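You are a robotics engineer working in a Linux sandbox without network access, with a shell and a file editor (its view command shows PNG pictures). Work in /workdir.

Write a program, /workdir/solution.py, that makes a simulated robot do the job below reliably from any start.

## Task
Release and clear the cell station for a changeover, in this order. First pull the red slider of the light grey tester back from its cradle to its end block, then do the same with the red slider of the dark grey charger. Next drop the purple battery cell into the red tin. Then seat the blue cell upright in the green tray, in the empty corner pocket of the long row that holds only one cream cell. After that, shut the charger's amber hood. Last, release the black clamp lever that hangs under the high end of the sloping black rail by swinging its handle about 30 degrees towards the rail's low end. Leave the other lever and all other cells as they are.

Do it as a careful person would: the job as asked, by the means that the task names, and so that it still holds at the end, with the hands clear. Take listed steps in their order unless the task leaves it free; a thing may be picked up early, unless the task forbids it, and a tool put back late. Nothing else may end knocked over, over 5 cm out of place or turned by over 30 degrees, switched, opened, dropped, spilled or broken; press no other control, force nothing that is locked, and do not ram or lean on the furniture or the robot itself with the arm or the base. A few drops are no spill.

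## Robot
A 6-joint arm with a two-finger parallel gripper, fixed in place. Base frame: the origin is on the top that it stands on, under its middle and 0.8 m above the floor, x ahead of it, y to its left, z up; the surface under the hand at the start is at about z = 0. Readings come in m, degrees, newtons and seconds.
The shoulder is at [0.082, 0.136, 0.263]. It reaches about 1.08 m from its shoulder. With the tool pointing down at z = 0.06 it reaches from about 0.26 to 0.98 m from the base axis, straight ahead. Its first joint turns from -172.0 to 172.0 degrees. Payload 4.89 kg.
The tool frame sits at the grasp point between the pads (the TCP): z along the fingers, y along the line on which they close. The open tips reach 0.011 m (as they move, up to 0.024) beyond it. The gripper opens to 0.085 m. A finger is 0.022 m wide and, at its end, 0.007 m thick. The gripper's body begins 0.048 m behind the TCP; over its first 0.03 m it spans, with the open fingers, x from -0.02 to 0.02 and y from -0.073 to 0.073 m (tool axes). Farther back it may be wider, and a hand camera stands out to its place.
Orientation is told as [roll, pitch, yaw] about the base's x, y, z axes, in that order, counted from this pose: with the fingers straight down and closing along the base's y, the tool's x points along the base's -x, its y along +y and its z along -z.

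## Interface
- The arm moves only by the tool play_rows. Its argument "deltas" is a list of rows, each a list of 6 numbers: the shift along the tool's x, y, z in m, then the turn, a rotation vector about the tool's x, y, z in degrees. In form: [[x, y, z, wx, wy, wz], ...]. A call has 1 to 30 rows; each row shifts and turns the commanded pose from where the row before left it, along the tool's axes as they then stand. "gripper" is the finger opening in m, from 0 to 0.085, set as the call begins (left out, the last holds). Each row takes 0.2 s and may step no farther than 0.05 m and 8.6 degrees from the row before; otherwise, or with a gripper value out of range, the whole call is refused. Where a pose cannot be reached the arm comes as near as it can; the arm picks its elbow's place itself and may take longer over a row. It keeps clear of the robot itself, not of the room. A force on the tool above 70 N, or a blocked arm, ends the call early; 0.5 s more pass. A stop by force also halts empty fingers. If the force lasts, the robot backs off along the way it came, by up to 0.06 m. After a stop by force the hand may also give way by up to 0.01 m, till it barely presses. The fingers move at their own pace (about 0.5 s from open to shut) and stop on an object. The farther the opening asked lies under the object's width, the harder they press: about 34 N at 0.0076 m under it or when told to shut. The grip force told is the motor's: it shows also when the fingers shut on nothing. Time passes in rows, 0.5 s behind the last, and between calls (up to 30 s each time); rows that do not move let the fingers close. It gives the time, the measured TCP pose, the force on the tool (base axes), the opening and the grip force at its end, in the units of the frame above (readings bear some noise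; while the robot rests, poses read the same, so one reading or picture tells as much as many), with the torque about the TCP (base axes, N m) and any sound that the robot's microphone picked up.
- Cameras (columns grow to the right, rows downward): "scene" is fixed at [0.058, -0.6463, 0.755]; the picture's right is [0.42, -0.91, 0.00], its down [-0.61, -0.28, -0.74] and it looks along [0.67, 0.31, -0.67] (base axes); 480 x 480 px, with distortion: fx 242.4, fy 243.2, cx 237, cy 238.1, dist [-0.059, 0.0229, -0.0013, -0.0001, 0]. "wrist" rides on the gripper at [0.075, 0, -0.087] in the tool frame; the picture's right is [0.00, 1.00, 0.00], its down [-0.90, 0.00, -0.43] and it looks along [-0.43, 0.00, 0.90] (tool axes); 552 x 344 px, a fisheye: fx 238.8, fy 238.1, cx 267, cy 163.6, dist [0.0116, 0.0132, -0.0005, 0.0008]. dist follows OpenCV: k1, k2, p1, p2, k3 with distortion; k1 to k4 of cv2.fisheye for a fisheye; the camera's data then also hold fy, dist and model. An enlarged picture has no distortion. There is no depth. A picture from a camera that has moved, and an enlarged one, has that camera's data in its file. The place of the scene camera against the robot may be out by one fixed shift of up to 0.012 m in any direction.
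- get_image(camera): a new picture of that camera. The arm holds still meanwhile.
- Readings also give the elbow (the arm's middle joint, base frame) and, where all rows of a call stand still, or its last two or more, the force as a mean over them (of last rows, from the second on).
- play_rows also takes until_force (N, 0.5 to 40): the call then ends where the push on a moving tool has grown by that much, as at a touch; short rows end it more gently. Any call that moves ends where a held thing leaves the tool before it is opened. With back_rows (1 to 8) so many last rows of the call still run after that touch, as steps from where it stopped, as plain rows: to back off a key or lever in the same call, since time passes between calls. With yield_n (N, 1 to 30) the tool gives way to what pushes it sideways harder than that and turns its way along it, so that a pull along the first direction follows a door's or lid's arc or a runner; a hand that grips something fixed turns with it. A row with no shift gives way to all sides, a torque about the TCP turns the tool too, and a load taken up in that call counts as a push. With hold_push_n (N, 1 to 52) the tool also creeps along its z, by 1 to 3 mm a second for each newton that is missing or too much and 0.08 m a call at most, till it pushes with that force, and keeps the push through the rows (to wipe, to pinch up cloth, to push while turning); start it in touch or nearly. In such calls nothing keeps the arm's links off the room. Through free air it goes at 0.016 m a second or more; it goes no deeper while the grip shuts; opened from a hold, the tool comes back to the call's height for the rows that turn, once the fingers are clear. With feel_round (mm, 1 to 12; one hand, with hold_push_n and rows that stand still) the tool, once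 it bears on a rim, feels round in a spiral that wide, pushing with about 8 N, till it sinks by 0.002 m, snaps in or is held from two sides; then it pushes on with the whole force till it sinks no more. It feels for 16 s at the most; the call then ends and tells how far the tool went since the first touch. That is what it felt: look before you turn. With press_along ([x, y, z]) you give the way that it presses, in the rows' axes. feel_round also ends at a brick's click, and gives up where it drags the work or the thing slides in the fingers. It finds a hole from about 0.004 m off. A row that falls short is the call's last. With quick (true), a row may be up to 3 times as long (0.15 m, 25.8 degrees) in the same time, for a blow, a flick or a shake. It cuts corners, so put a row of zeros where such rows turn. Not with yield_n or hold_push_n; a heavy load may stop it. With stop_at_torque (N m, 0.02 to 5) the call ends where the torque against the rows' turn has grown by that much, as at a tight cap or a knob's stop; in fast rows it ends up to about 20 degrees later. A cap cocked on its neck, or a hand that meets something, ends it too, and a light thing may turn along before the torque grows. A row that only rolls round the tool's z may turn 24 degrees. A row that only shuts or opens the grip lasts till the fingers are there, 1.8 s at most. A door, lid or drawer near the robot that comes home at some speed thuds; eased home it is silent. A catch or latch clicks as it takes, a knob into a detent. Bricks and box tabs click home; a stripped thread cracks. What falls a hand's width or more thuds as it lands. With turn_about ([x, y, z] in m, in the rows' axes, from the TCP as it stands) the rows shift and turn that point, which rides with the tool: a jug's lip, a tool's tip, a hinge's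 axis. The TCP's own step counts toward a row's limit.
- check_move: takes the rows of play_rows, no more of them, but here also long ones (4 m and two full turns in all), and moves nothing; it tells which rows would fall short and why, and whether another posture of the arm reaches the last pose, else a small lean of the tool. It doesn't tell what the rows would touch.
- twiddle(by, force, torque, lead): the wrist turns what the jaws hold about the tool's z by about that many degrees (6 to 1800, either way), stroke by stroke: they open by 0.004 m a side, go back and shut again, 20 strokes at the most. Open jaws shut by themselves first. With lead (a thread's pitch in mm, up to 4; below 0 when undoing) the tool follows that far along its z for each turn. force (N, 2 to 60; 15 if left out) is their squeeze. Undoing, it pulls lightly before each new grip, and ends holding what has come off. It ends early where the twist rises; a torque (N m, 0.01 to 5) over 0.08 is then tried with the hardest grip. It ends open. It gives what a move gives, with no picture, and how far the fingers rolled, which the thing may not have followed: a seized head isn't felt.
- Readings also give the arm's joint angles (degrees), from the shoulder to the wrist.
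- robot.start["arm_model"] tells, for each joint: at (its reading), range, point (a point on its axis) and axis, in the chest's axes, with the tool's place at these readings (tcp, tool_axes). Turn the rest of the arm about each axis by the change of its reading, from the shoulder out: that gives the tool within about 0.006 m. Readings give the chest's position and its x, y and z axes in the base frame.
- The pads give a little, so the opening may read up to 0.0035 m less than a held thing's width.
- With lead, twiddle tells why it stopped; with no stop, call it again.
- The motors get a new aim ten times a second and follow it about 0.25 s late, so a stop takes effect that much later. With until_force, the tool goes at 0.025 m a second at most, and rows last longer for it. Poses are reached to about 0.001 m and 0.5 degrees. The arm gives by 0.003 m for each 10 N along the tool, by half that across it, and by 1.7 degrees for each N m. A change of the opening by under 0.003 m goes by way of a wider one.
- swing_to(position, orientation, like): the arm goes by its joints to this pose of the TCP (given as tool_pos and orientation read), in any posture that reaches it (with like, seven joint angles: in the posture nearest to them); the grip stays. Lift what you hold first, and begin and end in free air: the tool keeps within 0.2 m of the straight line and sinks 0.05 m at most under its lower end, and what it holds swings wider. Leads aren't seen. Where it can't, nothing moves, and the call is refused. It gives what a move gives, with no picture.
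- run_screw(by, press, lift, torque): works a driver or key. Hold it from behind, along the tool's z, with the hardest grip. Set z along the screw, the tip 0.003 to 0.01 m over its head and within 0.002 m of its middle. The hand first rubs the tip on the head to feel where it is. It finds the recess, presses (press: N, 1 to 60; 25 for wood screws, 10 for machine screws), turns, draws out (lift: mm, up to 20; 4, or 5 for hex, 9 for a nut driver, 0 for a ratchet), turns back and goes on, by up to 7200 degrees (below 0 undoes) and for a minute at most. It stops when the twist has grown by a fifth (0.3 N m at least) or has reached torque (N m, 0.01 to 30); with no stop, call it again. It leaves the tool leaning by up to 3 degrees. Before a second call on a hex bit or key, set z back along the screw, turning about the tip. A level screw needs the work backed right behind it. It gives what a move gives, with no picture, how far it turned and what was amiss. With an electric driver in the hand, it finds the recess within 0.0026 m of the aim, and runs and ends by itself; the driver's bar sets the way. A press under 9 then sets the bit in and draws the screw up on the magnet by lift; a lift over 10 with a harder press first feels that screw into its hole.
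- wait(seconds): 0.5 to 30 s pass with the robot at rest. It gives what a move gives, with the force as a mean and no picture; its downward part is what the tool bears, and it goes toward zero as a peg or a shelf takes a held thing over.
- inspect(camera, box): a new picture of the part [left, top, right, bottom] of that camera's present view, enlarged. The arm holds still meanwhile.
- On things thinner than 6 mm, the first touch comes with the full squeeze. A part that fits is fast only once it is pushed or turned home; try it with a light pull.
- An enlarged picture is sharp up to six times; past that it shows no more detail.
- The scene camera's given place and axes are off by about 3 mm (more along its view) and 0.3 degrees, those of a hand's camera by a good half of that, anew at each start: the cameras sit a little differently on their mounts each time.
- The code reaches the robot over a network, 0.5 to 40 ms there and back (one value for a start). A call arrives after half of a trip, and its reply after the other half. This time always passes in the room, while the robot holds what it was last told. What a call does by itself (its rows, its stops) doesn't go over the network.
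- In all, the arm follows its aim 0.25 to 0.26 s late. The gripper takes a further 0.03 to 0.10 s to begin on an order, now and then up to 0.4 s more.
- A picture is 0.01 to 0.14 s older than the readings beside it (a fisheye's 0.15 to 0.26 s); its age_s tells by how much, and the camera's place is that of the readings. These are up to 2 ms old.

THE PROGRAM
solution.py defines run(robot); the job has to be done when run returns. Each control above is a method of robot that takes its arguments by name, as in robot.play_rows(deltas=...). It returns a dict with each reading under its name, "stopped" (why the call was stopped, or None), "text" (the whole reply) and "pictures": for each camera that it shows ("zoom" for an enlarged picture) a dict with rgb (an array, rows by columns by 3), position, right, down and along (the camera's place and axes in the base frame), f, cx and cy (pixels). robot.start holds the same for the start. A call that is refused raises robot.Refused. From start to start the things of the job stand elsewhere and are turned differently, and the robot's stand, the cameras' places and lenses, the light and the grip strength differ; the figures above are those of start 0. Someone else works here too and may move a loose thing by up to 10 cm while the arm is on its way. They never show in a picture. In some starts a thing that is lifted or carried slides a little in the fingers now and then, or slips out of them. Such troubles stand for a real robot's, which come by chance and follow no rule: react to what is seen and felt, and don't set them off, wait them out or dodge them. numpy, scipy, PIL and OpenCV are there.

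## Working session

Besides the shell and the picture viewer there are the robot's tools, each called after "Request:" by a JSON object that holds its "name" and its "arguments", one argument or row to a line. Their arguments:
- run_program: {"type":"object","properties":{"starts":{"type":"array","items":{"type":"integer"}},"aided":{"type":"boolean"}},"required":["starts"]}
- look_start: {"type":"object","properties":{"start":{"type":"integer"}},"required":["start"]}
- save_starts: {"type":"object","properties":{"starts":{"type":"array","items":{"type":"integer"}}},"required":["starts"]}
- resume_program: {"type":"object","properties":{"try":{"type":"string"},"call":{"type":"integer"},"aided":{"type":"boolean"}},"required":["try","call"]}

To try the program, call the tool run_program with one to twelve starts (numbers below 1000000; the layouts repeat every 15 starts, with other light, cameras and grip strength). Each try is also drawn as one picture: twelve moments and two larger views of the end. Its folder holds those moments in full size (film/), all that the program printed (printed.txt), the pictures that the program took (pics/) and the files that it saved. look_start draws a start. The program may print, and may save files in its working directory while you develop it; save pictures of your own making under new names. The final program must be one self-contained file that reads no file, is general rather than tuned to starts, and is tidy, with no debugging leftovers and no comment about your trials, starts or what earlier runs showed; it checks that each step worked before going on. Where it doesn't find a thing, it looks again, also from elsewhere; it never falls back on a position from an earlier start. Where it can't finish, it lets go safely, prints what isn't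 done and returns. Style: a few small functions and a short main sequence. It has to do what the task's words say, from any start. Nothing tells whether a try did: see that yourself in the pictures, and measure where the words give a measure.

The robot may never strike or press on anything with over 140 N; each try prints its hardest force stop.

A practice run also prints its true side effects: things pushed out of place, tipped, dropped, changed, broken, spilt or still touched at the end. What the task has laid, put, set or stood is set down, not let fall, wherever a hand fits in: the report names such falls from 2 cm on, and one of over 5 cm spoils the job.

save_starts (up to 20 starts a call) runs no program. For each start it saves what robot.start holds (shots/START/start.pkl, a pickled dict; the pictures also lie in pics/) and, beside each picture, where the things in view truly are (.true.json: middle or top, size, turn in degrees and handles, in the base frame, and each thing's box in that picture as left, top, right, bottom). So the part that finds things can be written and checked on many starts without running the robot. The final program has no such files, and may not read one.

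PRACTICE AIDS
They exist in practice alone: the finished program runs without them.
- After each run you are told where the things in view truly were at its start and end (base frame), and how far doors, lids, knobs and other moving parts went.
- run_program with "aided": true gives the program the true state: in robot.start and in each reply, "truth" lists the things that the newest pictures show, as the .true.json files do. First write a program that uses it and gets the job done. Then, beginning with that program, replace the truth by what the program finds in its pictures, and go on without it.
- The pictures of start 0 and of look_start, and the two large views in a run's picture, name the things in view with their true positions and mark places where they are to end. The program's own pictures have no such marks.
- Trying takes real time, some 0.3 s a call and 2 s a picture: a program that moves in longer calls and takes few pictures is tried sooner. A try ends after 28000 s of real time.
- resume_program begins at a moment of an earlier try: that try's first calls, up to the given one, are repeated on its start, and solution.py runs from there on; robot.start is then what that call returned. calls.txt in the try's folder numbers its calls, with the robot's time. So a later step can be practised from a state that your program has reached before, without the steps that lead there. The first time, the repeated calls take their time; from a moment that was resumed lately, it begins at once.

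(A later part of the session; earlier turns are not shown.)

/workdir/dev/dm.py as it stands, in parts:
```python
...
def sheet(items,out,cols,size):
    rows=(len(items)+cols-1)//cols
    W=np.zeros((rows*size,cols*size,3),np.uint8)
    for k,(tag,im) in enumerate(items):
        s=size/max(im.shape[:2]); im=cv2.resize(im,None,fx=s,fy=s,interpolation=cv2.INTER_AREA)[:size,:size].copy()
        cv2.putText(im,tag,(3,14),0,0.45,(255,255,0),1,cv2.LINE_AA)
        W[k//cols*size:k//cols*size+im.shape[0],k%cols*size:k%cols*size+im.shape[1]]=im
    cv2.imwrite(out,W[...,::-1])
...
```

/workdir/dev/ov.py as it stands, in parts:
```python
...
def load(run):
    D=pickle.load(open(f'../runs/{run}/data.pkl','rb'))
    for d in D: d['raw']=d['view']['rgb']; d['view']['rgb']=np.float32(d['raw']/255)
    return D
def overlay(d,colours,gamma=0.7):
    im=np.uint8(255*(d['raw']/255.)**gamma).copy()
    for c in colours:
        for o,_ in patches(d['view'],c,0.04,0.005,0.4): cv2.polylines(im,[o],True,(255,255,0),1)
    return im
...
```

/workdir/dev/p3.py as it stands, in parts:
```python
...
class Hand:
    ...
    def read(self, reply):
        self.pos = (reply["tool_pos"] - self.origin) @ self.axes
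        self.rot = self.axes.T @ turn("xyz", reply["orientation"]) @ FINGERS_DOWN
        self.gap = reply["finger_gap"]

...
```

View /workdir/runs/014_start0/film.png

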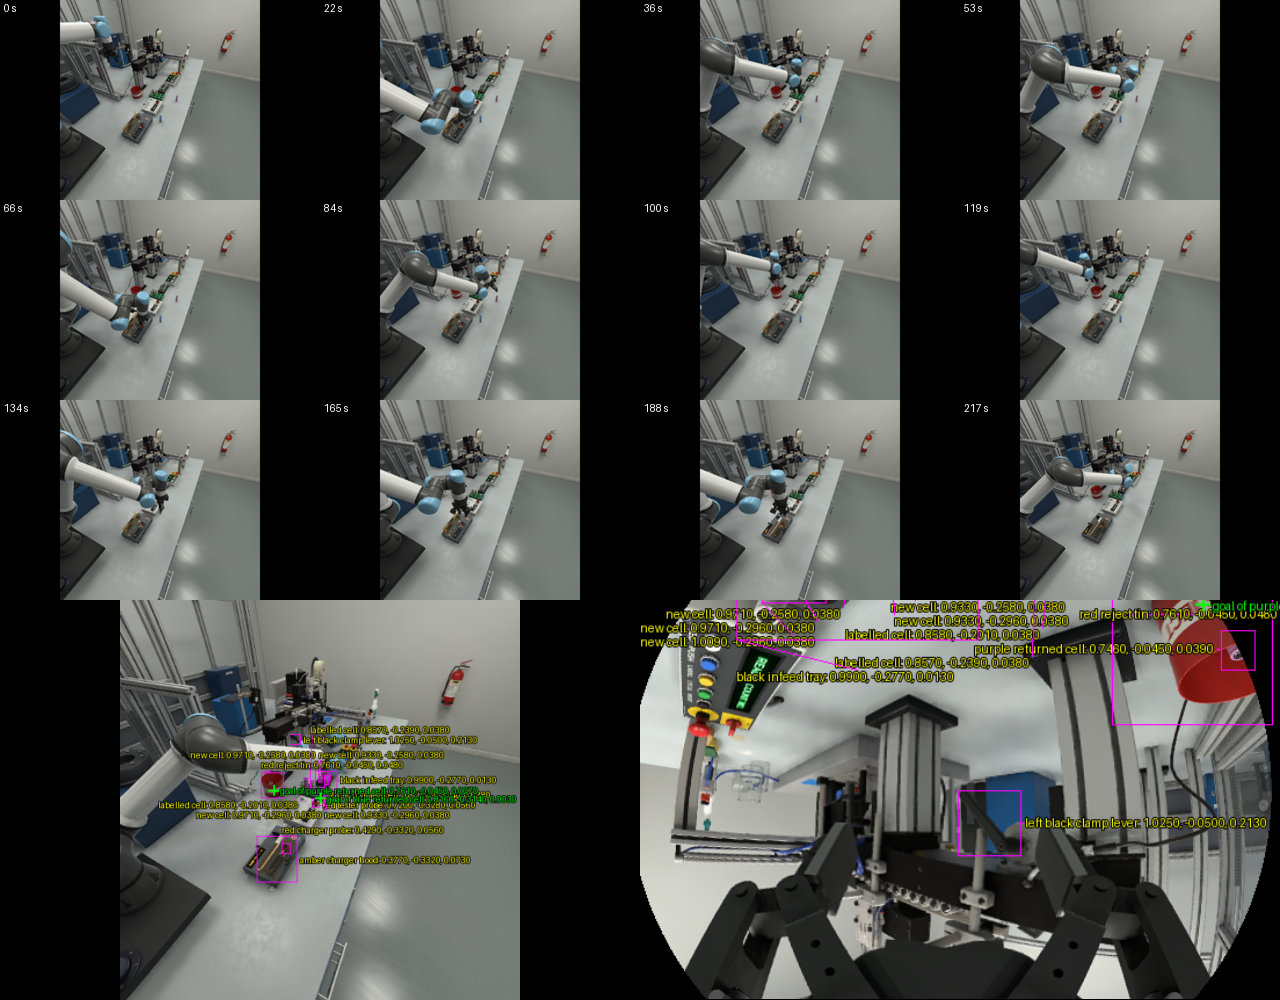

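Request:
{"name": "run_program", "arguments": {
  "starts": [1,3,4,5,6,7,13],
  "aided": true
}}

```text
start 1: the program ran to its end; ended at 204 s after 144 calls; force stops 0; side effects: none; picture: runs/015_start1/film.png
truly, at the start (base frame, m): red tester probe middle [0.707, -0.328, 0.056], slid to 0.013 (shut 0.0, open 0.013); red charger probe middle [0.416, -0.332, 0.056], slid to 0.013 (shut 0.0, open 0.013); purple returned cell middle [0.895, -0.39, 0.035], turned 0.0 degrees; red reject tin middle [0.534, 0.027, 0.048], turned -134.0 degrees; blue returned cell middle [0.55, -0.399, 0.035], turned 0.0 degrees; green finished tray pocket one top [0.821, -0.281, 0.003], turned 0.0 degrees; amber charger hood middle [0.377, -0.268, 0.093], turned to 80.0 degrees (shut 0.0, open 80.0); left black clamp lever middle [1.014, -0.05, 0.209], turned to -0.0 degrees (shut 0.0, open 32.0)
truly, at the end (base frame, m): red tester probe middle [0.72, -0.328, 0.056], slid to 0.0001 (shut 0.0, open 0.013); red charger probe middle [0.429, -0.332, 0.056], slid to 0.0 (shut 0.0, open 0.013); red reject tin middle [0.536, 0.029, 0.048], turned -133.0 degrees; blue returned cell middle [0.82, -0.282, 0.038], turned 52.0 degrees; green finished tray pocket one top [0.821, -0.281, 0.003], turned 0.0 degrees; amber charger hood middle [0.377, -0.332, 0.073], turned to -0.0 degrees (shut 0.0, open 80.0); left black clamp lever middle [1.025, -0.05, 0.213], turned to 32.0 degrees (shut 0.0, open 32.0); new cell middle [0.933, -0.222, 0.038], turned -141.0 degrees; new cell middle [0.971, -0.222, 0.038], turned 136.0 degrees; new cell middle [0.933, -0.26, 0.038], turned -20.0 degrees; new cell middle [0.971, -0.26, 0.038], turned -176.0 degrees;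 new cell middle [1.009, -0.26, 0.038], turned -9.0 degrees; labelled cell middle [0.859, -0.205, 0.038], turned -71.0 degrees; labelled cell middle [0.859, -0.167, 0.038], turned -46.0 degrees; new cell middle [1.047, -0.26, 0.038], turned 29.0 degrees; black infeed tray middle [0.99, -0.241, 0.013], turned 0.0 degrees
truly, parts that move: red tester probe slides from 0 (shut) to 13 (open) mm: 13 at the start, 0.1 to 13 on the way, 0.1 at the end; red charger probe slides from 0 (shut) to 13 (open) mm: 13 at the start, 0 to 13 on the way, 0 at the end; amber charger hood turns from 0 (shut) to 80 (open) degrees: 80 at the start, -0 to 80 on the way, -0 at the end; left black clamp lever turns from 0 (shut) to 32 (open) degrees: -0 at the start, -0 to 32 on the way, 32 at the end; green test button slides from 0 (shut) to 3 (open) mm: -0 at the start, -0 to -0 on the way, -0 at the end; orange charge button slides from 0 (shut) to 3 (open) mm: -0 at the start, -0 to -0 on the way, -0 at the end; black charge dial turns from 0 (shut) to 90 (open) degrees: 0 at the start, 0 to 0 on the way, 0 at the end; charger contact pin slides from 0 (shut) to 4 (open) mm: -0 at the start, -0 to -0 on the way, -0 at the end
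All steps are done.

start 3: the program ran to its end; ended at 203 s after 148 calls; force stops 0; side effects: none; picture: runs/015_start3/film.png
truly, at the start (base frame, m): red tester probe middle [0.328, 0.607, 0.056], slid to 0.013 (shut 0.0, open 0.013); red charger probe middle [0.332, 0.316, 0.056], slid to 0.013 (shut 0.0, open 0.013); purple returned cell middle [0.552, 0.798, 0.035], turned 64.0 degrees; red reject tin middle [0.085, 0.525, 0.048], turned 155.0 degrees; blue returned cell middle [0.408, 0.45, 0.035], turned 90.0 degrees; green finished tray pocket one top [0.29, 0.721, 0.003], turned 90.0 degrees; amber charger hood middle [0.268, 0.277, 0.093], turned to 80.0 degrees (shut 0.0, open 80.0); left black clamp lever middle [0.05, 0.914, 0.209], turned to -0.0 degrees (shut 0.0, open 32.0); orange charge button middle [0.33, 0.398, 0.045], slid to -0.0 (shut 0.0, open 0.003); black charge dial middle [0.253, 0.378, 0.049], turned to 0.0 degrees (shut 0.0, open 90.0); green test button middle [0.247, 0.628, 0.045], slid to -0.0 (shut 0.0, open 0.003)
truly, at the end (base frame, m): red charger probe middle [0.332, 0.329, 0.056], slid to 0.0 (shut 0.0, open 0.013); purple returned cell middle [0.089, 0.538, 0.015], turned 164.0 degrees; red reject tin middle [0.085, 0.527, 0.048], turned 156.0 degrees; blue returned cell middle [0.287, 0.717, 0.038], turned 84.0 degrees; amber charger hood middle [0.332, 0.277, 0.073], turned to -0.0 degrees (shut 0.0, open 80.0); left black clamp lever middle [0.05, 0.925, 0.213], turned to 32.0 degrees (shut 0.0, open 32.0); new cell middle [0.231, 0.833, 0.038], turned -51.0 degrees; new cell middle [0.231, 0.871, 0.038], turned -134.0 degrees; new cell middle [0.269, 0.833, 0.038], turned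 70.0 degrees; new cell middle [0.269, 0.871, 0.038], turned -86.0 degrees; new cell middle [0.269, 0.909, 0.038], turned 81.0 degrees; labelled cell middle [0.214, 0.757, 0.038], turned 17.0 degrees; labelled cell middle [0.176, 0.758, 0.038], turned 42.0 degrees; new cell middle [0.269, 0.947, 0.038], turned 119.0 degrees; black infeed tray middle [0.25, 0.89, 0.013], turned 90.0 degrees; labelled cell middle [0.175, 0.72, 0.038], turned 151.0 degrees
truly, parts that move: red tester probe slides from 0 (shut) to 13 (open) mm: 13 at the start, 0.2 to 13 on the way, 0.2 at the end; red charger probe slides from 0 (shut) to 13 (open) mm: 13 at the start, 0 to 13 on the way, 0 at the end; amber charger hood turns from 0 (shut) to 80 (open) degrees: 80 at the start, -0 to 80 on the way, -0 at the end; left black clamp lever turns from 0 (shut) to 32 (open) degrees: -0 at the start, -0 to 32 on the way, 32 at the end; orange charge button slides from 0 (shut) to 3 (open) mm: -0 at the start, -0 to -0 on the way, -0 at the end; black charge dial turns from 0 (shut) to 90 (open) degrees: 0 at the start, 0 to 0 on the way, 0 at the end; green test button slides from 0 (shut) to 3 (open) mm: -0 at the start, -0 to -0 on the way, -0 at the end; tester contact pin slides from 0 (shut) to 4 (open) mm: -0 at the start, -0 to -0 on the way, -0 at the end
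All steps are done.

start 4: the program ran to its end; ended at 233 s after 182 calls; force stops 0; side effects: none; picture: runs/015_start4/film.png
truly, at the start (base frame, m): red tester probe middle [0.607, -0.328, 0.056], slid to 0.013 (shut 0.0, open 0.013); red charger probe middle [0.316, -0.332, 0.056], slid to 0.013 (shut 0.0, open 0.013); purple returned cell middle [0.399, -0.47, 0.035], turned -152.0 degrees; red reject tin middle [0.361, -0.111, 0.048], turned 161.0 degrees; blue returned cell middle [0.45, -0.495, 0.035], turned 0.0 degrees; green finished tray pocket one top [0.721, -0.377, 0.003], turned 0.0 degrees; amber charger hood middle [0.277, -0.268, 0.093], turned to 80.0 degrees (shut 0.0, open 80.0); left black clamp lever middle [0.914, -0.05, 0.209], turned to -0.0 degrees (shut 0.0, open 32.0); green test button middle [0.628, -0.247, 0.045], slid to -0.0 (shut 0.0, open 0.003); black charge dial middle [0.378, -0.253, 0.049], turned to 0.0 degrees (shut 0.0, open 90.0); orange charge button middle [0.398, -0.33, 0.045], slid to -0.0 (shut 0.0, open 0.003); labelled cell middle [0.721, -0.263, 0.038], turned 63.0 degrees
truly, at the end (base frame, m): red tester probe middle [0.62, -0.328, 0.056], slid to 0.0001 (shut 0.0, open 0.013); red charger probe middle [0.329, -0.332, 0.056], slid to -0.0 (shut 0.0, open 0.013); purple returned cell middle [0.361, -0.111, 0.039], turned -144.0 degrees; red reject tin middle [0.361, -0.111, 0.048], turned 161.0 degrees; blue returned cell middle [0.721, -0.377, 0.038], turned 10.0 degrees; green finished tray pocket one top [0.721, -0.377, 0.003], turned 0.0 degrees; amber charger hood middle [0.277, -0.332, 0.073], turned to -0.0 degrees (shut 0.0, open 80.0); left black clamp lever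 middle [0.925, -0.05, 0.213], turned to 32.0 degrees (shut 0.0, open 32.0); labelled cell middle [0.759, -0.263, 0.038], turned -46.0 degrees; new cell middle [0.833, -0.318, 0.038], turned -141.0 degrees; new cell middle [0.871, -0.318, 0.038], turned 136.0 degrees; labelled cell middle [0.759, -0.301, 0.038], turned -71.0 degrees; labelled cell middle [0.721, -0.263, 0.038], turned 63.0 degrees; new cell middle [0.833, -0.356, 0.038], turned -20.0 degrees; new cell middle [0.909, -0.356, 0.038], turned -9.0 degrees; black infeed tray middle [0.89, -0.337, 0.013], turned 0.0 degrees
truly, parts that move: red tester probe slides from 0 (shut) to 13 (open) mm: 13 at the start, 0.1 to 13 on the way, 0.1 at the end; red charger probe slides from 0 (shut) to 13 (open) mm: 13 at the start, -0 to 13 on the way, -0 at the end; amber charger hood turns from 0 (shut) to 80 (open) degrees: 80 at the start, -0 to 80 on the way, -0 at the end; left black clamp lever turns from 0 (shut) to 32 (open) degrees: -0 at the start, -0 to 32 on the way, 32 at the end; green test button slides from 0 (shut) to 3 (open) mm: -0 at the start, -0 to -0 on the way, -0 at the end; black charge dial turns from 0 (shut) to 90 (open) degrees: 0 at the start, 0 to 0 on the way, 0 at the end; orange charge button slides from 0 (shut) to 3 (open) mm: -0 at the start, -0 to -0 on the way, -0 at the end; top left drawer slides from 0 (shut) to 380 (open) mm: 0 at the start, 0 to 0 on the way, 0 at the end
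All steps are done.

start 5: the program ran to its end; ended at 207 s after 144 calls; force stops 0; side effects: none; picture: runs/015_start5/film.png
truly, at the start (base frame, m): red tester probe middle [0.707, -0.328, 0.056], slid to 0.013 (shut 0.0, open 0.013); red charger probe middle [0.416, -0.332, 0.056], slid to 0.013 (shut 0.0, open 0.013); purple returned cell middle [0.666, -0.396, 0.035], turned -123.0 degrees; red reject tin middle [0.484, -0.081, 0.048], turned -34.0 degrees; blue returned cell middle [0.55, -0.399, 0.035], turned 0.0 degrees; green finished tray pocket one top [0.821, -0.281, 0.003], turned 0.0 degrees; amber charger hood middle [0.377, -0.268, 0.093], turned to 80.0 degrees (shut 0.0, open 80.0); left black clamp lever middle [1.014, -0.05, 0.209], turned to -0.0 degrees (shut 0.0, open 32.0); orange charge button middle [0.498, -0.33, 0.045], slid to -0.0 (shut 0.0, open 0.003); black charge dial middle [0.478, -0.253, 0.049], turned to 0.0 degrees (shut 0.0, open 90.0)
truly, at the end (base frame, m): red tester probe middle [0.72, -0.328, 0.056], slid to 0.0001 (shut 0.0, open 0.013); red charger probe middle [0.429, -0.332, 0.056], slid to 0.0 (shut 0.0, open 0.013); purple returned cell middle [0.484, -0.079, 0.039], turned -123.0 degrees; red reject tin middle [0.484, -0.081, 0.048], turned -34.0 degrees; blue returned cell middle [0.818, -0.28, 0.038], turned 52.0 degrees; green finished tray pocket one top [0.819, -0.28, 0.003], turned -1.0 degrees; amber charger hood middle [0.377, -0.332, 0.073], turned to -0.0 degrees (shut 0.0, open 80.0); left black clamp lever middle [1.025, -0.05, 0.213], turned to 32.0 degrees (shut 0.0, open 32.0); new cell middle [0.933, -0.222, 0.038], turned -141.0 degrees; new cell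 middle [0.971, -0.222, 0.038], turned 136.0 degrees; new cell middle [0.933, -0.26, 0.038], turned -20.0 degrees; new cell middle [0.971, -0.26, 0.038], turned -176.0 degrees; new cell middle [1.009, -0.26, 0.038], turned -9.0 degrees; labelled cell middle [0.858, -0.205, 0.038], turned -72.0 degrees; labelled cell middle [0.859, -0.167, 0.038], turned -47.0 degrees; new cell middle [1.047, -0.26, 0.038], turned 29.0 degrees
truly, parts that move: red tester probe slides from 0 (shut) to 13 (open) mm: 13 at the start, 0.1 to 13 on the way, 0.1 at the end; red charger probe slides from 0 (shut) to 13 (open) mm: 13 at the start, 0 to 13 on the way, 0 at the end; amber charger hood turns from 0 (shut) to 80 (open) degrees: 80 at the start, -0 to 80 on the way, -0 at the end; left black clamp lever turns from 0 (shut) to 32 (open) degrees: -0 at the start, -0 to 32 on the way, 32 at the end; orange charge button slides from 0 (shut) to 3 (open) mm: -0 at the start, -0 to -0 on the way, -0 at the end; black charge dial turns from 0 (shut) to 90 (open) degrees: 0 at the start, 0 to 0 on the way, 0 at the end; green test button slides from 0 (shut) to 3 (open) mm: -0 at the start, -0 to -0 on the way, -0 at the end; top left drawer slides from 0 (shut) to 380 (open) mm: 0 at the start, 0 to 0 on the way, 0 at the end
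All steps are done.

start 6: the program ran to its end; ended at 4 s after 10 calls; force stops 0; side effects: none; picture: runs/015_start6/film.png
truly, at the start (base frame, m): red tester probe middle [0.268, -0.732, 0.056], slid to 0.013 (shut 0.0, open 0.013); red charger probe middle [0.06, -0.529, 0.056], slid to 0.013 (shut 0.0, open 0.013); purple returned cell middle [-0.026, -0.834, 0.035], turned -85.0 degrees; red reject tin middle [0.35, -0.405, 0.048], turned 125.0 degrees; blue returned cell middle [0.091, -0.687, 0.035], turned -45.0 degrees; green finished tray pocket one top [0.366, -0.795, 0.003], turned -45.0 degrees; amber charger hood middle [0.077, -0.456, 0.093], turned to 80.0 degrees (shut 0.0, open 80.0); left black clamp lever middle [0.682, -0.752, 0.209], turned to -0.0 degrees (shut 0.0, open 32.0); orange charge button middle [0.119, -0.585, 0.045], slid to -0.0 (shut 0.0, open 0.003); black charge dial middle [0.159, -0.517, 0.049], turned to 0.0 degrees (shut 0.0, open 90.0)
truly, at the end (base frame, m): red tester probe middle [0.268, -0.732, 0.056], slid to 0.013 (shut 0.0, open 0.013); red charger probe middle [0.06, -0.529, 0.056], slid to 0.013 (shut 0.0, open 0.013); purple returned cell middle [-0.026, -0.834, 0.035], turned -85.0 degrees; red reject tin middle [0.35, -0.405, 0.048], turned 125.0 degrees; blue returned cell middle [0.091, -0.687, 0.035], turned -45.0 degrees; green finished tray pocket one top [0.366, -0.795, 0.003], turned -45.0 degrees; amber charger hood middle [0.077, -0.456, 0.093], turned to 80.0 degrees (shut 0.0, open 80.0); left black clamp lever middle [0.682, -0.752, 0.209], turned to -0.0 degrees (shut 0.0, open 32.0); orange charge button middle [0.119, -0.585, 0.045], slid to -0.0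 (shut 0.0, open 0.003); black charge dial middle [0.159, -0.517, 0.049], turned to 0.0 degrees (shut 0.0, open 90.0)
truly, parts that move: red tester probe slides from 0 (shut) to 13 (open) mm: 13 at the start, 13 to 13 on the way, 13 at the end; red charger probe slides from 0 (shut) to 13 (open) mm: 13 at the start, 13 to 13 on the way, 13 at the end; amber charger hood turns from 0 (shut) to 80 (open) degrees: 80 at the start, 80 to 80 on the way, 80 at the end; left black clamp lever turns from 0 (shut) to 32 (open) degrees: -0 at the start, -0 to -0 on the way, -0 at the end; orange charge button slides from 0 (shut) to 3 (open) mm: -0 at the start, -0 to -0 on the way, -0 at the end; black charge dial turns from 0 (shut) to 90 (open) degrees: 0 at the start, 0 to 0 on the way, 0 at the end; charger contact pin slides from 0 (shut) to 4 (open) mm: -0 at the start, -0 to -0 on the way, -0 at the end
Stopped: a place is out of reach. Not done: find the station; pull back the tester's slider; pull back the charger's slider; drop the purple cell into the tin; seat the blue cell in the tray; shut the hood; release the lever.

start 7: the program ran to its end; ended at 213 s after 165 calls; force stops 0; side effects: none; picture: runs/015_start7/film.png
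truly, at the start (base frame, m): red tester probe middle [0.661, 0.197, 0.056], slid to 0.013 (shut 0.0, open 0.013); red charger probe middle [0.458, -0.011, 0.056], slid to 0.013 (shut 0.0, open 0.013); purple returned cell middle [0.753, 0.008, 0.035], turned -95.0 degrees; red reject tin middle [0.226, 0.274, 0.048], turned -128.0 degrees; blue returned cell middle [0.595, 0.041, 0.035], turned 45.0 degrees; green finished tray pocket one top [0.704, 0.316, 0.003], turned 45.0 degrees; amber charger hood middle [0.385, 0.006, 0.093], turned to 80.0 degrees (shut 0.0, open 80.0); left black clamp lever middle [0.681, 0.611, 0.209], turned to -0.0 degrees (shut 0.0, open 32.0); orange charge button middle [0.515, 0.048, 0.045], slid to -0.0 (shut 0.0, open 0.003); black charge dial middle [0.446, 0.088, 0.049], turned to 0.0 degrees (shut 0.0, open 90.0); green test button middle [0.619, 0.269, 0.045], slid to -0.0 (shut 0.0, open 0.003)
truly, at the end (base frame, m): red tester probe middle [0.671, 0.207, 0.056], slid to 0.0 (shut 0.0, open 0.013); red charger probe middle [0.468, -0.002, 0.056], slid to -0.0 (shut 0.0, open 0.013); purple returned cell middle [0.225, 0.274, 0.039], turned -66.0 degrees; red reject tin middle [0.226, 0.274, 0.048], turned -128.0 degrees; blue returned cell middle [0.703, 0.316, 0.038], turned 56.0 degrees; green finished tray pocket one top [0.703, 0.316, 0.003], turned 45.0 degrees; amber charger hood middle [0.431, -0.039, 0.073], turned to -0.0 degrees (shut 0.0, open 80.0); left black clamp lever middle [0.689, 0.619, 0.213], turned to 32.0 degrees (shut 0.0, open 32.0); new cell middle [0.741, 0.437, 0.038], turned -96.0 degrees; new cell middle [0.768, 0.464, 0.038], turned -179.0 degrees; new cell middle [0.768, 0.41, 0.038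], turned 25.0 degrees; new cell middle [0.795, 0.437, 0.038], turned -131.0 degrees; new cell middle [0.822, 0.464, 0.038], turned 36.0 degrees; labelled cell middle [0.677, 0.396, 0.038], turned -26.0 degrees; new cell middle [0.849, 0.491, 0.038], turned 74.0 degrees; labelled cell middle [0.65, 0.423, 0.038], turned -1.0 degrees
truly, parts that move: red tester probe slides from 0 (shut) to 13 (open) mm: 13 at the start, 0 to 13 on the way, 0 at the end; red charger probe slides from 0 (shut) to 13 (open) mm: 13 at the start, -0 to 13 on the way, -0 at the end; amber charger hood turns from 0 (shut) to 80 (open) degrees: 80 at the start, -0 to 80 on the way, -0 at the end; left black clamp lever turns from 0 (shut) to 32 (open) degrees: -0 at the start, -0 to 32 on the way, 32 at the end; orange charge button slides from 0 (shut) to 3 (open) mm: -0 at the start, -0 to -0 on the way, -0 at the end; black charge dial turns from 0 (shut) to 90 (open) degrees: 0 at the start, 0 to 0 on the way, 0 at the end; green test button slides from 0 (shut) to 3 (open) mm: -0 at the start, -0 to -0 on the way, -0 at the end; top left drawer slides from 0 (shut) to 380 (open) mm: 0 at the start, 0 to 0 on the way, 0 at the end
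All steps are done.

start 13: the program ran to its end; ended at 106 s after 93 calls; force stops 0; side effects: none; picture: runs/015_start13/film.png
truly, at the start (base frame, m): red tester probe middle [0.607, -0.328, 0.056], slid to 0.013 (shut 0.0, open 0.013); red charger probe middle [0.316, -0.332, 0.056], slid to 0.013 (shut 0.0, open 0.013); purple returned cell middle [0.421, -0.517, 0.035], turned 54.0 degrees; red reject tin middle [0.586, -0.112, 0.048], turned -88.0 degrees; blue returned cell middle [0.45, -0.372, 0.035], turned 0.0 degrees; green finished tray pocket one top [0.721, -0.254, 0.003], turned 0.0 degrees; amber charger hood middle [0.277, -0.268, 0.093], turned to 80.0 degrees (shut 0.0, open 80.0); left black clamp lever middle [0.914, -0.05, 0.209], turned to -0.0 degrees (shut 0.0, open 32.0); black charge dial middle [0.378, -0.253, 0.049], turned to 0.0 degrees (shut 0.0, open 90.0); orange charge button middle [0.398, -0.33, 0.045], slid to -0.0 (shut 0.0, open 0.003); green test button middle [0.628, -0.247, 0.045], slid to -0.0 (shut 0.0, open 0.003); charger contact pin middle [0.221, -0.332, 0.054], slid to -0.0 (shut 0.0, open 0.004); labelled cell middle [0.721, -0.14, 0.038], turned 63.0 degrees; labelled cell middle [0.759, -0.178, 0.038], turned -71.0 degrees; green finished tray middle [0.74, -0.197, 0.013], turned 0.0 degrees; labelled cell middle [0.759, -0.14, 0.038], turned -46.0 degrees
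truly, at the end (base frame, m): red tester probe middle [0.62, -0.328, 0.056], slid to 0.0 (shut 0.0, open 0.013); red charger probe middle [0.329, -0.332, 0.056], slid to 0.0001 (shut 0.0, open 0.013); purple returned cell middle [0.421, -0.517, 0.035], turned 54.0 degrees; red reject tin middle [0.586, -0.112, 0.048], turned -88.0 degrees; blue returned cell middle [0.45, -0.372, 0.035], turned 0.0 degrees; green finished tray pocket one top [0.721, -0.254, 0.003], turned 0.0 degrees; amber charger hood middle [0.277, -0.268, 0.093], turned to 80.0 degrees (shut 0.0, open 80.0); left black clamp lever middle [0.914, -0.05, 0.209], turned to -0.0 degrees (shut 0.0, open 32.0); black charge dial middle [0.378, -0.253, 0.049], turned to 0.0 degrees (shut 0.0, open 90.0); orange charge button middle [0.398, -0.33, 0.045], slid to -0.0 (shut 0.0, open 0.003); green test button middle [0.628, -0.247, 0.045], slid to -0.0 (shut 0.0, open 0.003)
truly, parts that move: red tester probe slides from 0 (shut) to 13 (open) mm: 13 at the start, 0 to 13 on the way, 0 at the end; red charger probe slides from 0 (shut) to 13 (open) mm: 13 at the start, -0 to 13 on the way, 0.1 at the end; amber charger hood turns from 0 (shut) to 80 (open) degrees: 80 at the start, 80 to 80 on the way, 80 at the end; left black clamp lever turns from 0 (shut) to 32 (open) degrees: -0 at the start, -0 to -0 on the way, -0 at the end; black charge dial turns from 0 (shut) to 90 (open) degrees: 0 at the start, 0 to 0 on the way, 0 at the end; orange charge button slides from 0 (shut) to 3 (open) mm: -0 at the start, -0 to -0 on the way, -0 at the end; green test button slides from 0 (shut) to 3 (open) mm: -0 at the start, -0 to -0 on the way, -0 at the end; charger contact pin slides from 0 (shut) to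 4 (open) mm: -0 at the start, -0 to -0 on the way, -0 at the end
Stopped: the slider does not come to its end block. Not done: pull back the charger's slider; drop the purple cell into the tin; seat the blue cell in the tray; shut the hood; release the lever.
```

```bash
cd /workdir/runs; cat 015_start6/log.txt | cut -c1-200; echo; grep -E '^slider|look|station|touch' 015_start13/log.txt | cut -c1-140; echo; for d in 014_start* 015_start*; do echo $d; grep -E '^held|^rim|feel_round|^lever|^hood|^station' $d/log.txt | cut -c1-150; done
```

```text
 look 0 spot_station scene
 look 1 spot_station scene
 look 2 spot_station scene
spot [ 271.6 -724.3    0. ] -45.03
 look 3 survey scene
obs tin None misfit -1.0 truth [-170.5  281.2   48. ]
obs purple cell [-135.8 -280.    35.     0.    -0. ] misfit 0.19 err [-3.1  8.  -0. ]
obs tray None misfit -1.0 truth [135.7  73.9   3. ]
obs blue cell [-156.9  -94.3   35.    -0.     0. ] misfit 0.47 err [-2.9  7.  -0. ]
 look 4 survey scene
obs tin None misfit -1.0 truth [-170.5  281.2   48. ]
obs tray None misfit -1.0 truth [135.7  73.9   3. ]
 look 5 survey scene
obs tin [-174.3  287.1    0.1    0.    -0. ] misfit 0.55 err [ -3.8   5.9 -47.9]
obs tray None misfit -1.0 truth [135.7  73.9   3. ]
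  #7 t2 6  [-345.1 -101.9  417.3] e [ 52.7 -77.7  -0.4] F [0.  0.  0.6] g 0.09 j -114 -114 
  #8 t3 6  [-345.1 -101.9  417.3] e [ 52.7 -77.7  -0.4] F [-0.   0.4 -0.5] g 0.09 j -114 -114 
  #9 t3 6  [-345.1 -101.9  417.3] e [ 52.7 -77.7  -0.4] F [-0.   0.8  0.6] g 0.09 j -114 -114 
  #10 t4 1 {'gripper': 0.042} [-345.  -101.8  417.3] e [0.1 0.1 0. ] F [-0.2 -0.4 -0.1] g 0.04 j -114 -114 
cpu 0.96

 look 0 spot_station scene
 look 1 survey scene
 look 2 survey scene
 look 3 survey scene
 look 4 sight_slider wrist
slider [-2.1 -1.8 56.  -0.2  0. ] 0.41
 look 5 sight_slider wrist
slider [-2.  -2.5 56.  -0.3  0. ] 0.41
 look 6 sight_slider wrist
slider [-293.    -4.9   56.     0.2    0. ] 0.75
station [ 608.8 -328.5    0. ] -0.02 mount [-0.2  0.3  0. ] tester [-1.8  0.5 56. ] charger [-292.8   -3.6   56. ]
 look 7 sight_slider wrist
slider [ 0.1 -0.1 56.  -0.   0. ] 0.4
  #32 t44 15 {'until_force': 10} [13.6  0.5 93.7] e [-8.6  0.5  0.4] F [0.5 0.2 0.4] g 0.02 j -42 -44 stopped in row 12: touch
 look 8 sight_slider wrist
slider [12.4 -0.  56.  -0.2  0. ] 0.48
 look 9 sight_slider wrist
slider [-291.1   -3.9   56.    -0.1    0. ] 0.82
  #48 t65 15 {'until_force': 10} [-278.4   -7.5   92.6] e [-9.5 -0.4  0. ] F [-0.3  0.9  1.1] g 0.02 j -71 14 stopped in row 11: touch
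 look 10 sight_slider wrist
slider None 2.91
 look 11 sight_slider wrist
slider None 2.07
 look 12 sight_slider wrist
slider [-279.7   -1.8   56.    -0.2    0. ] 0.94
  #64 t80 15 {'until_force': 10} [-278.5   -4.5   92.5] e [-21.    0.   -0.3] F [-0.3 -0.7 -0.6] g 0.02 j -70 14 stopped in row 5: touch
 look 13 sight_slider wrist
slider None 2.9
 look 14 sight_slider wrist
slider None 2.03
 look 15 sight_slider wrist
slider [-279.6   -2.2   56.    -0.2   -0. ] 0.92
  #80 t96 15 {'until_force': 10} [-278.6   -5.3   93.8] e [-21.4  -0.1   0.7] F [-2.1 -0.3  1.4] g 0.02 j -70 14 stopped in row 5: touch
 look 16 sight_slider wrist
slider None 2.93
 look 17 sight_slider wrist
slider None 2.11
 look 18 sight_slider wrist
slider [-279.8   -1.8   56.    -0.2    0. ] 0.91

014_start0
station [ 707.5 -328.6    0. ] -0.06 mount [ 2.  -1.9  0. ] tester [-0.5  0.6 56. ] charger [-291.5   -3.7   56. ]
held [  -1.1   -1.    35.6    0.  -180.1] 1.31 ('truth', array([-0.6,  0.3, 29.5]), 1)
rim [112.2  11.4  26. ] shift [-1.3  1.5  0. ] [-1.3 -0.3 23. ]
  #113 t154 5 {'hold_push_n': 8, 'feel_round': 5} [110.1  14.8  67.5] e [ -1.1   2.3 -22.9] F [ 0.1 -1.   0.8] g 0.02 j -32 0 stopped in row 5: it san
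hood 79
hood -2
lever (6, np.float64(-0.006))
lever (34, np.float64(-0.005))
014_start2
station [ 268.4 -732.2    0. ] -45.06 mount [ 0.6 -1.8  0. ] tester [-0.4 -0.2 56. ] charger [-291.1   -4.    56. ]
held [  1.3  -0.3  29.3   0.  179.9] 0.63 ('truth', array([ 0.4, -0.1, 31. ]), 0)
rim [113.1  24.   26. ] shift [0.  2.5 0. ] [-0.3  0.7 23. ]
hood 80
hood -5
lever (4, np.float64(-0.005))
lever (34, np.float64(-0.002))
015_start1
station [ 709.  -327.6    0. ] 0.04 mount [-0.1 -0.4  0. ] tester [-2.  -0.4 56. ] charger [-293.1   -4.2   56. ]
held [ -2.9   0.8  33.5   0.  179.6] 1.02 ('truth', array([-1.7,  0.2, 30.7]), 0)
rim [113.   47.1  26. ] shift [-1.3 -0.3  0. ] [ 1.   0.5 23. ]
hood 80
hood -1
lever (2, np.float64(-0.002))
lever (34, np.float64(-0.0010000000000000009))
015_start13
station [ 608.8 -328.5    0. ] -0.02 mount [-0.2  0.3  0. ] tester [-1.8  0.5 56. ] charger [-292.8   -3.6   56. ]
015_start3
station [328.8 608.5   0. ] 89.97 mount [-1.2  1.4  0. ] tester [-1.5  0.8 56. ] charger [-292.5   -3.3   56. ]
held [ -2.5  -0.1  37.3  -0.  179.6] 1.46 ('truth', array([-0.7, -0.1, 29.8]), 0)
rim [112.   38.4  26. ] shift [-2.3  0.3  0. ] [-0.5 -0.5 23. ]
  #109 t142 5 {'hold_push_n': 8, 'feel_round': 5} [108.5  41.7  67.6] e [ -1.1   2.9 -23. ] F [ 0.6 -0.1  1.9] g 0.02 j 62 0 stopped in row 5: it sank
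hood 79
hood -1
lever (6, np.float64(-0.004))
lever (34, np.float64(-0.004))
015_start4
station [ 608.5 -327.4    0. ] -0.02 mount [-0.5  0.2  0. ] tester [-1.5 -0.6 56. ] charger [-292.5   -4.8   56. ]
held [  -1.5   -0.3   33.7   -0.  -180.1] 1.05 ('truth', array([-0.5, -0.1, 29.5]), 0)
rim [112.5 -48.6  26. ] shift [-0.5  0.8  0. ] [-0.  1. 23.]
  #143 t172 5 {'hold_push_n': 8, 'feel_round': 5} [112.5 -48.8  67.9] e [  0.8  -0.9 -22.8] F [0.6 0.8 0.7] g 0.02 j -40 0 stopped in row 5: it sank a
hood 80
hood -1
lever (4, np.float64(-0.002999999999999999))
lever (32, np.float64(-0.0010000000000000009))
015_start5
station [ 707.8 -329.1    0. ] -0.01 mount [-0.4 -2.1  0. ] tester [-0.8  1.1 56. ] charger [-291.8   -3.    56. ]
held [ -1.2  -1.5  34.   -0.  179.5] 1.02 ('truth', array([ 1.2,  0.1, 29.8]), 1)
rim [113.8  47.7  26. ] shift [1.3 0.5 0. ] [ 0.6 -0.4 23. ]
  #105 t144 5 {'hold_push_n': 8, 'feel_round': 5} [111.5  49.4  68. ] e [ -1.2  -0.8 -23.2] F [1.1 0.8 0.4] g 0.02 j -30 0 stopped in row 5: it sank a
hood 80
hood -2
lever (2, np.float64(-0.0010000000000000009))
lever (34, np.float64(-0.002))
015_start6
015_start7
station [662.9 198.4   0. ] 44.99 mount [ 0.5 -1.3  0. ] tester [-2.3  0.4 56. ] charger [-292.9   -3.2   56. ]
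held [ -1.3  -0.1  32.5  -0.  179.9] 0.22 ('truth', array([-0.2, -0. , 30.8]), 0)
rim [112.3  54.3  26. ] shift [-1.5 -0.5  0. ] [ 0.1  0.2 23. ]
hood 79
hood -1
lever (2, np.float64(0.0))
lever (32, np.float64(0.0010000000000000009))
```

```bash
cd /workdir/dev; cat dm.py ov.py; python3 - <<'E'
import pickle, numpy as np, cv2
from PIL import Image
ims=[]
D=pickle.load(open('../runs/015_start13/data.pkl','rb'))
for i in (8,9,10,11,12): ims.append(D[i]['view']['rgb'])
for r in ('014_start0','015_start3','015_start5'):
    D=pickle.load(open(f'../runs/{r}/data.pkl','rb'))
    ims+= [d['view']['rgb'] for d in D if 'see_held' in d['tag']]
print([i.shape for i in ims])
ims=[cv2.resize(i,(400,400)) for i in ims]
Image.fromarray(np.vstack([np.hstack(ims[:4]),np.hstack(ims[4:8])])).save('/tmp/a.png')
E
```

```text
import pickle,sys,cv2,numpy as np,glob
def sheet(items,out,cols,size):
    rows=(len(items)+cols-1)//cols
    W=np.zeros((rows*size,cols*size,3),np.uint8)
    for k,(tag,im) in enumerate(items):
        s=size/max(im.shape[:2]); im=cv2.resize(im,None,fx=s,fy=s,interpolation=cv2.INTER_AREA)[:size,:size].copy()
        cv2.putText(im,tag,(3,14),0,0.45,(255,255,0),1,cv2.LINE_AA)
        W[k//cols*size:k//cols*size+im.shape[0],k%cols*size:k%cols*size+im.shape[1]]=im
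    cv2.imwrite(out,W[...,::-1])
if __name__=='__main__':
    items=[]
    for f in sys.argv[4:]:
        for d in pickle.load(open(f,'rb')):
            if sys.argv[3]=='all' or any(d['tag'].startswith(t) for t in sys.argv[3].split(',')): items.append((f.split('/')[-2][4:]+' '+d['tag'],d['view']['rgb']))
    sheet(items,'/tmp/a.png',int(sys.argv[1]),int(sys.argv[2]))
import pickle,sys
exec(open('p1.py').read()+open('p2.py').read())
from dm import sheet
def load(run):
    D=pickle.load(open(f'../runs/{run}/data.pkl','rb'))
    for d in D: d['raw']=d['view']['rgb']; d['view']['rgb']=np.float32(d['raw']/255)
    return D
def overlay(d,colours,gamma=0.7):
    im=np.uint8(255*(d['raw']/255.)**gamma).copy()
    for c in colours:
        for o,_ in patches(d['view'],c,0.04,0.005,0.4): cv2.polylines(im,[o],True,(255,255,0),1)
    return im
def dots(im,v,P,col=(0,255,255)):
    for p in np.reshape(P,(-1,3)): cv2.circle(im,tuple(np.clip(project(v,p),-9999,9999).astype(int).tolist()),2,col,-1)
[(552, 552, 3), (552, 552, 3), (552, 552, 3), (552, 552, 3), (552, 552, 3), (552, 552, 3), (552, 552, 3), (552, 552, 3)]
```

View /tmp/a.png

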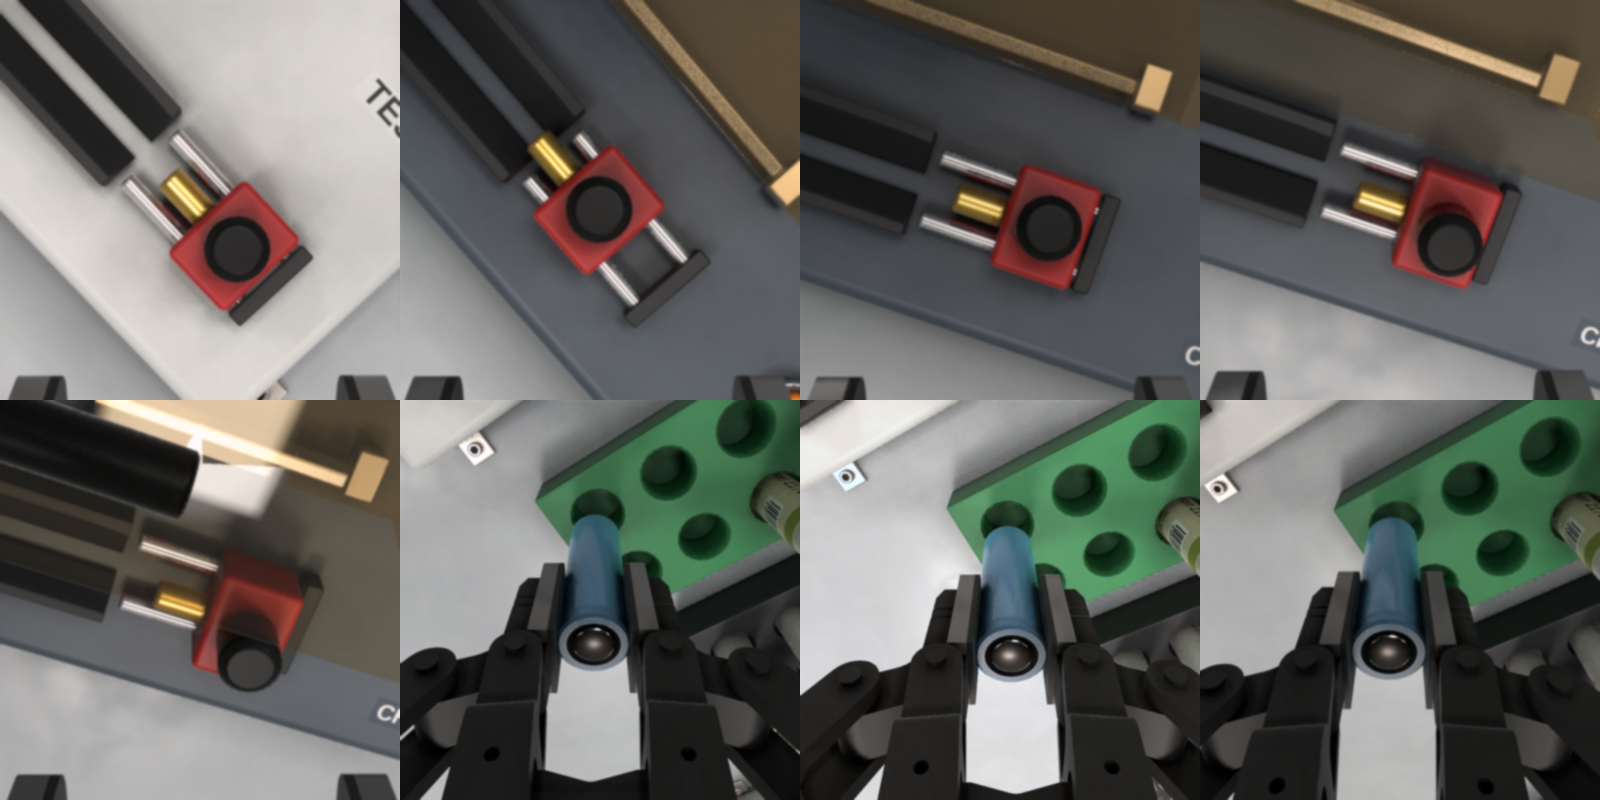

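```bash
cd /workdir/dev; python3 - <<'E'
exec(open('ov.py').read())
items=[]
D=load('015_start13')
for i in (9,10,11): items.append((str(i),overlay(D[i],['red'])))
D=load('014_start2')
for i in (10,): items.append((str(i),overlay(D[i],['red'])))
for r in ('014_start0','015_start3','015_start5','015_start7'):
    for d in load(r):
        if 'see_held' in d['tag']:
            im=overlay(d,['blue']); items.append((r,im))
sheet(items,'/tmp/a.png',4,400)
E
```

```text
(no output)
```

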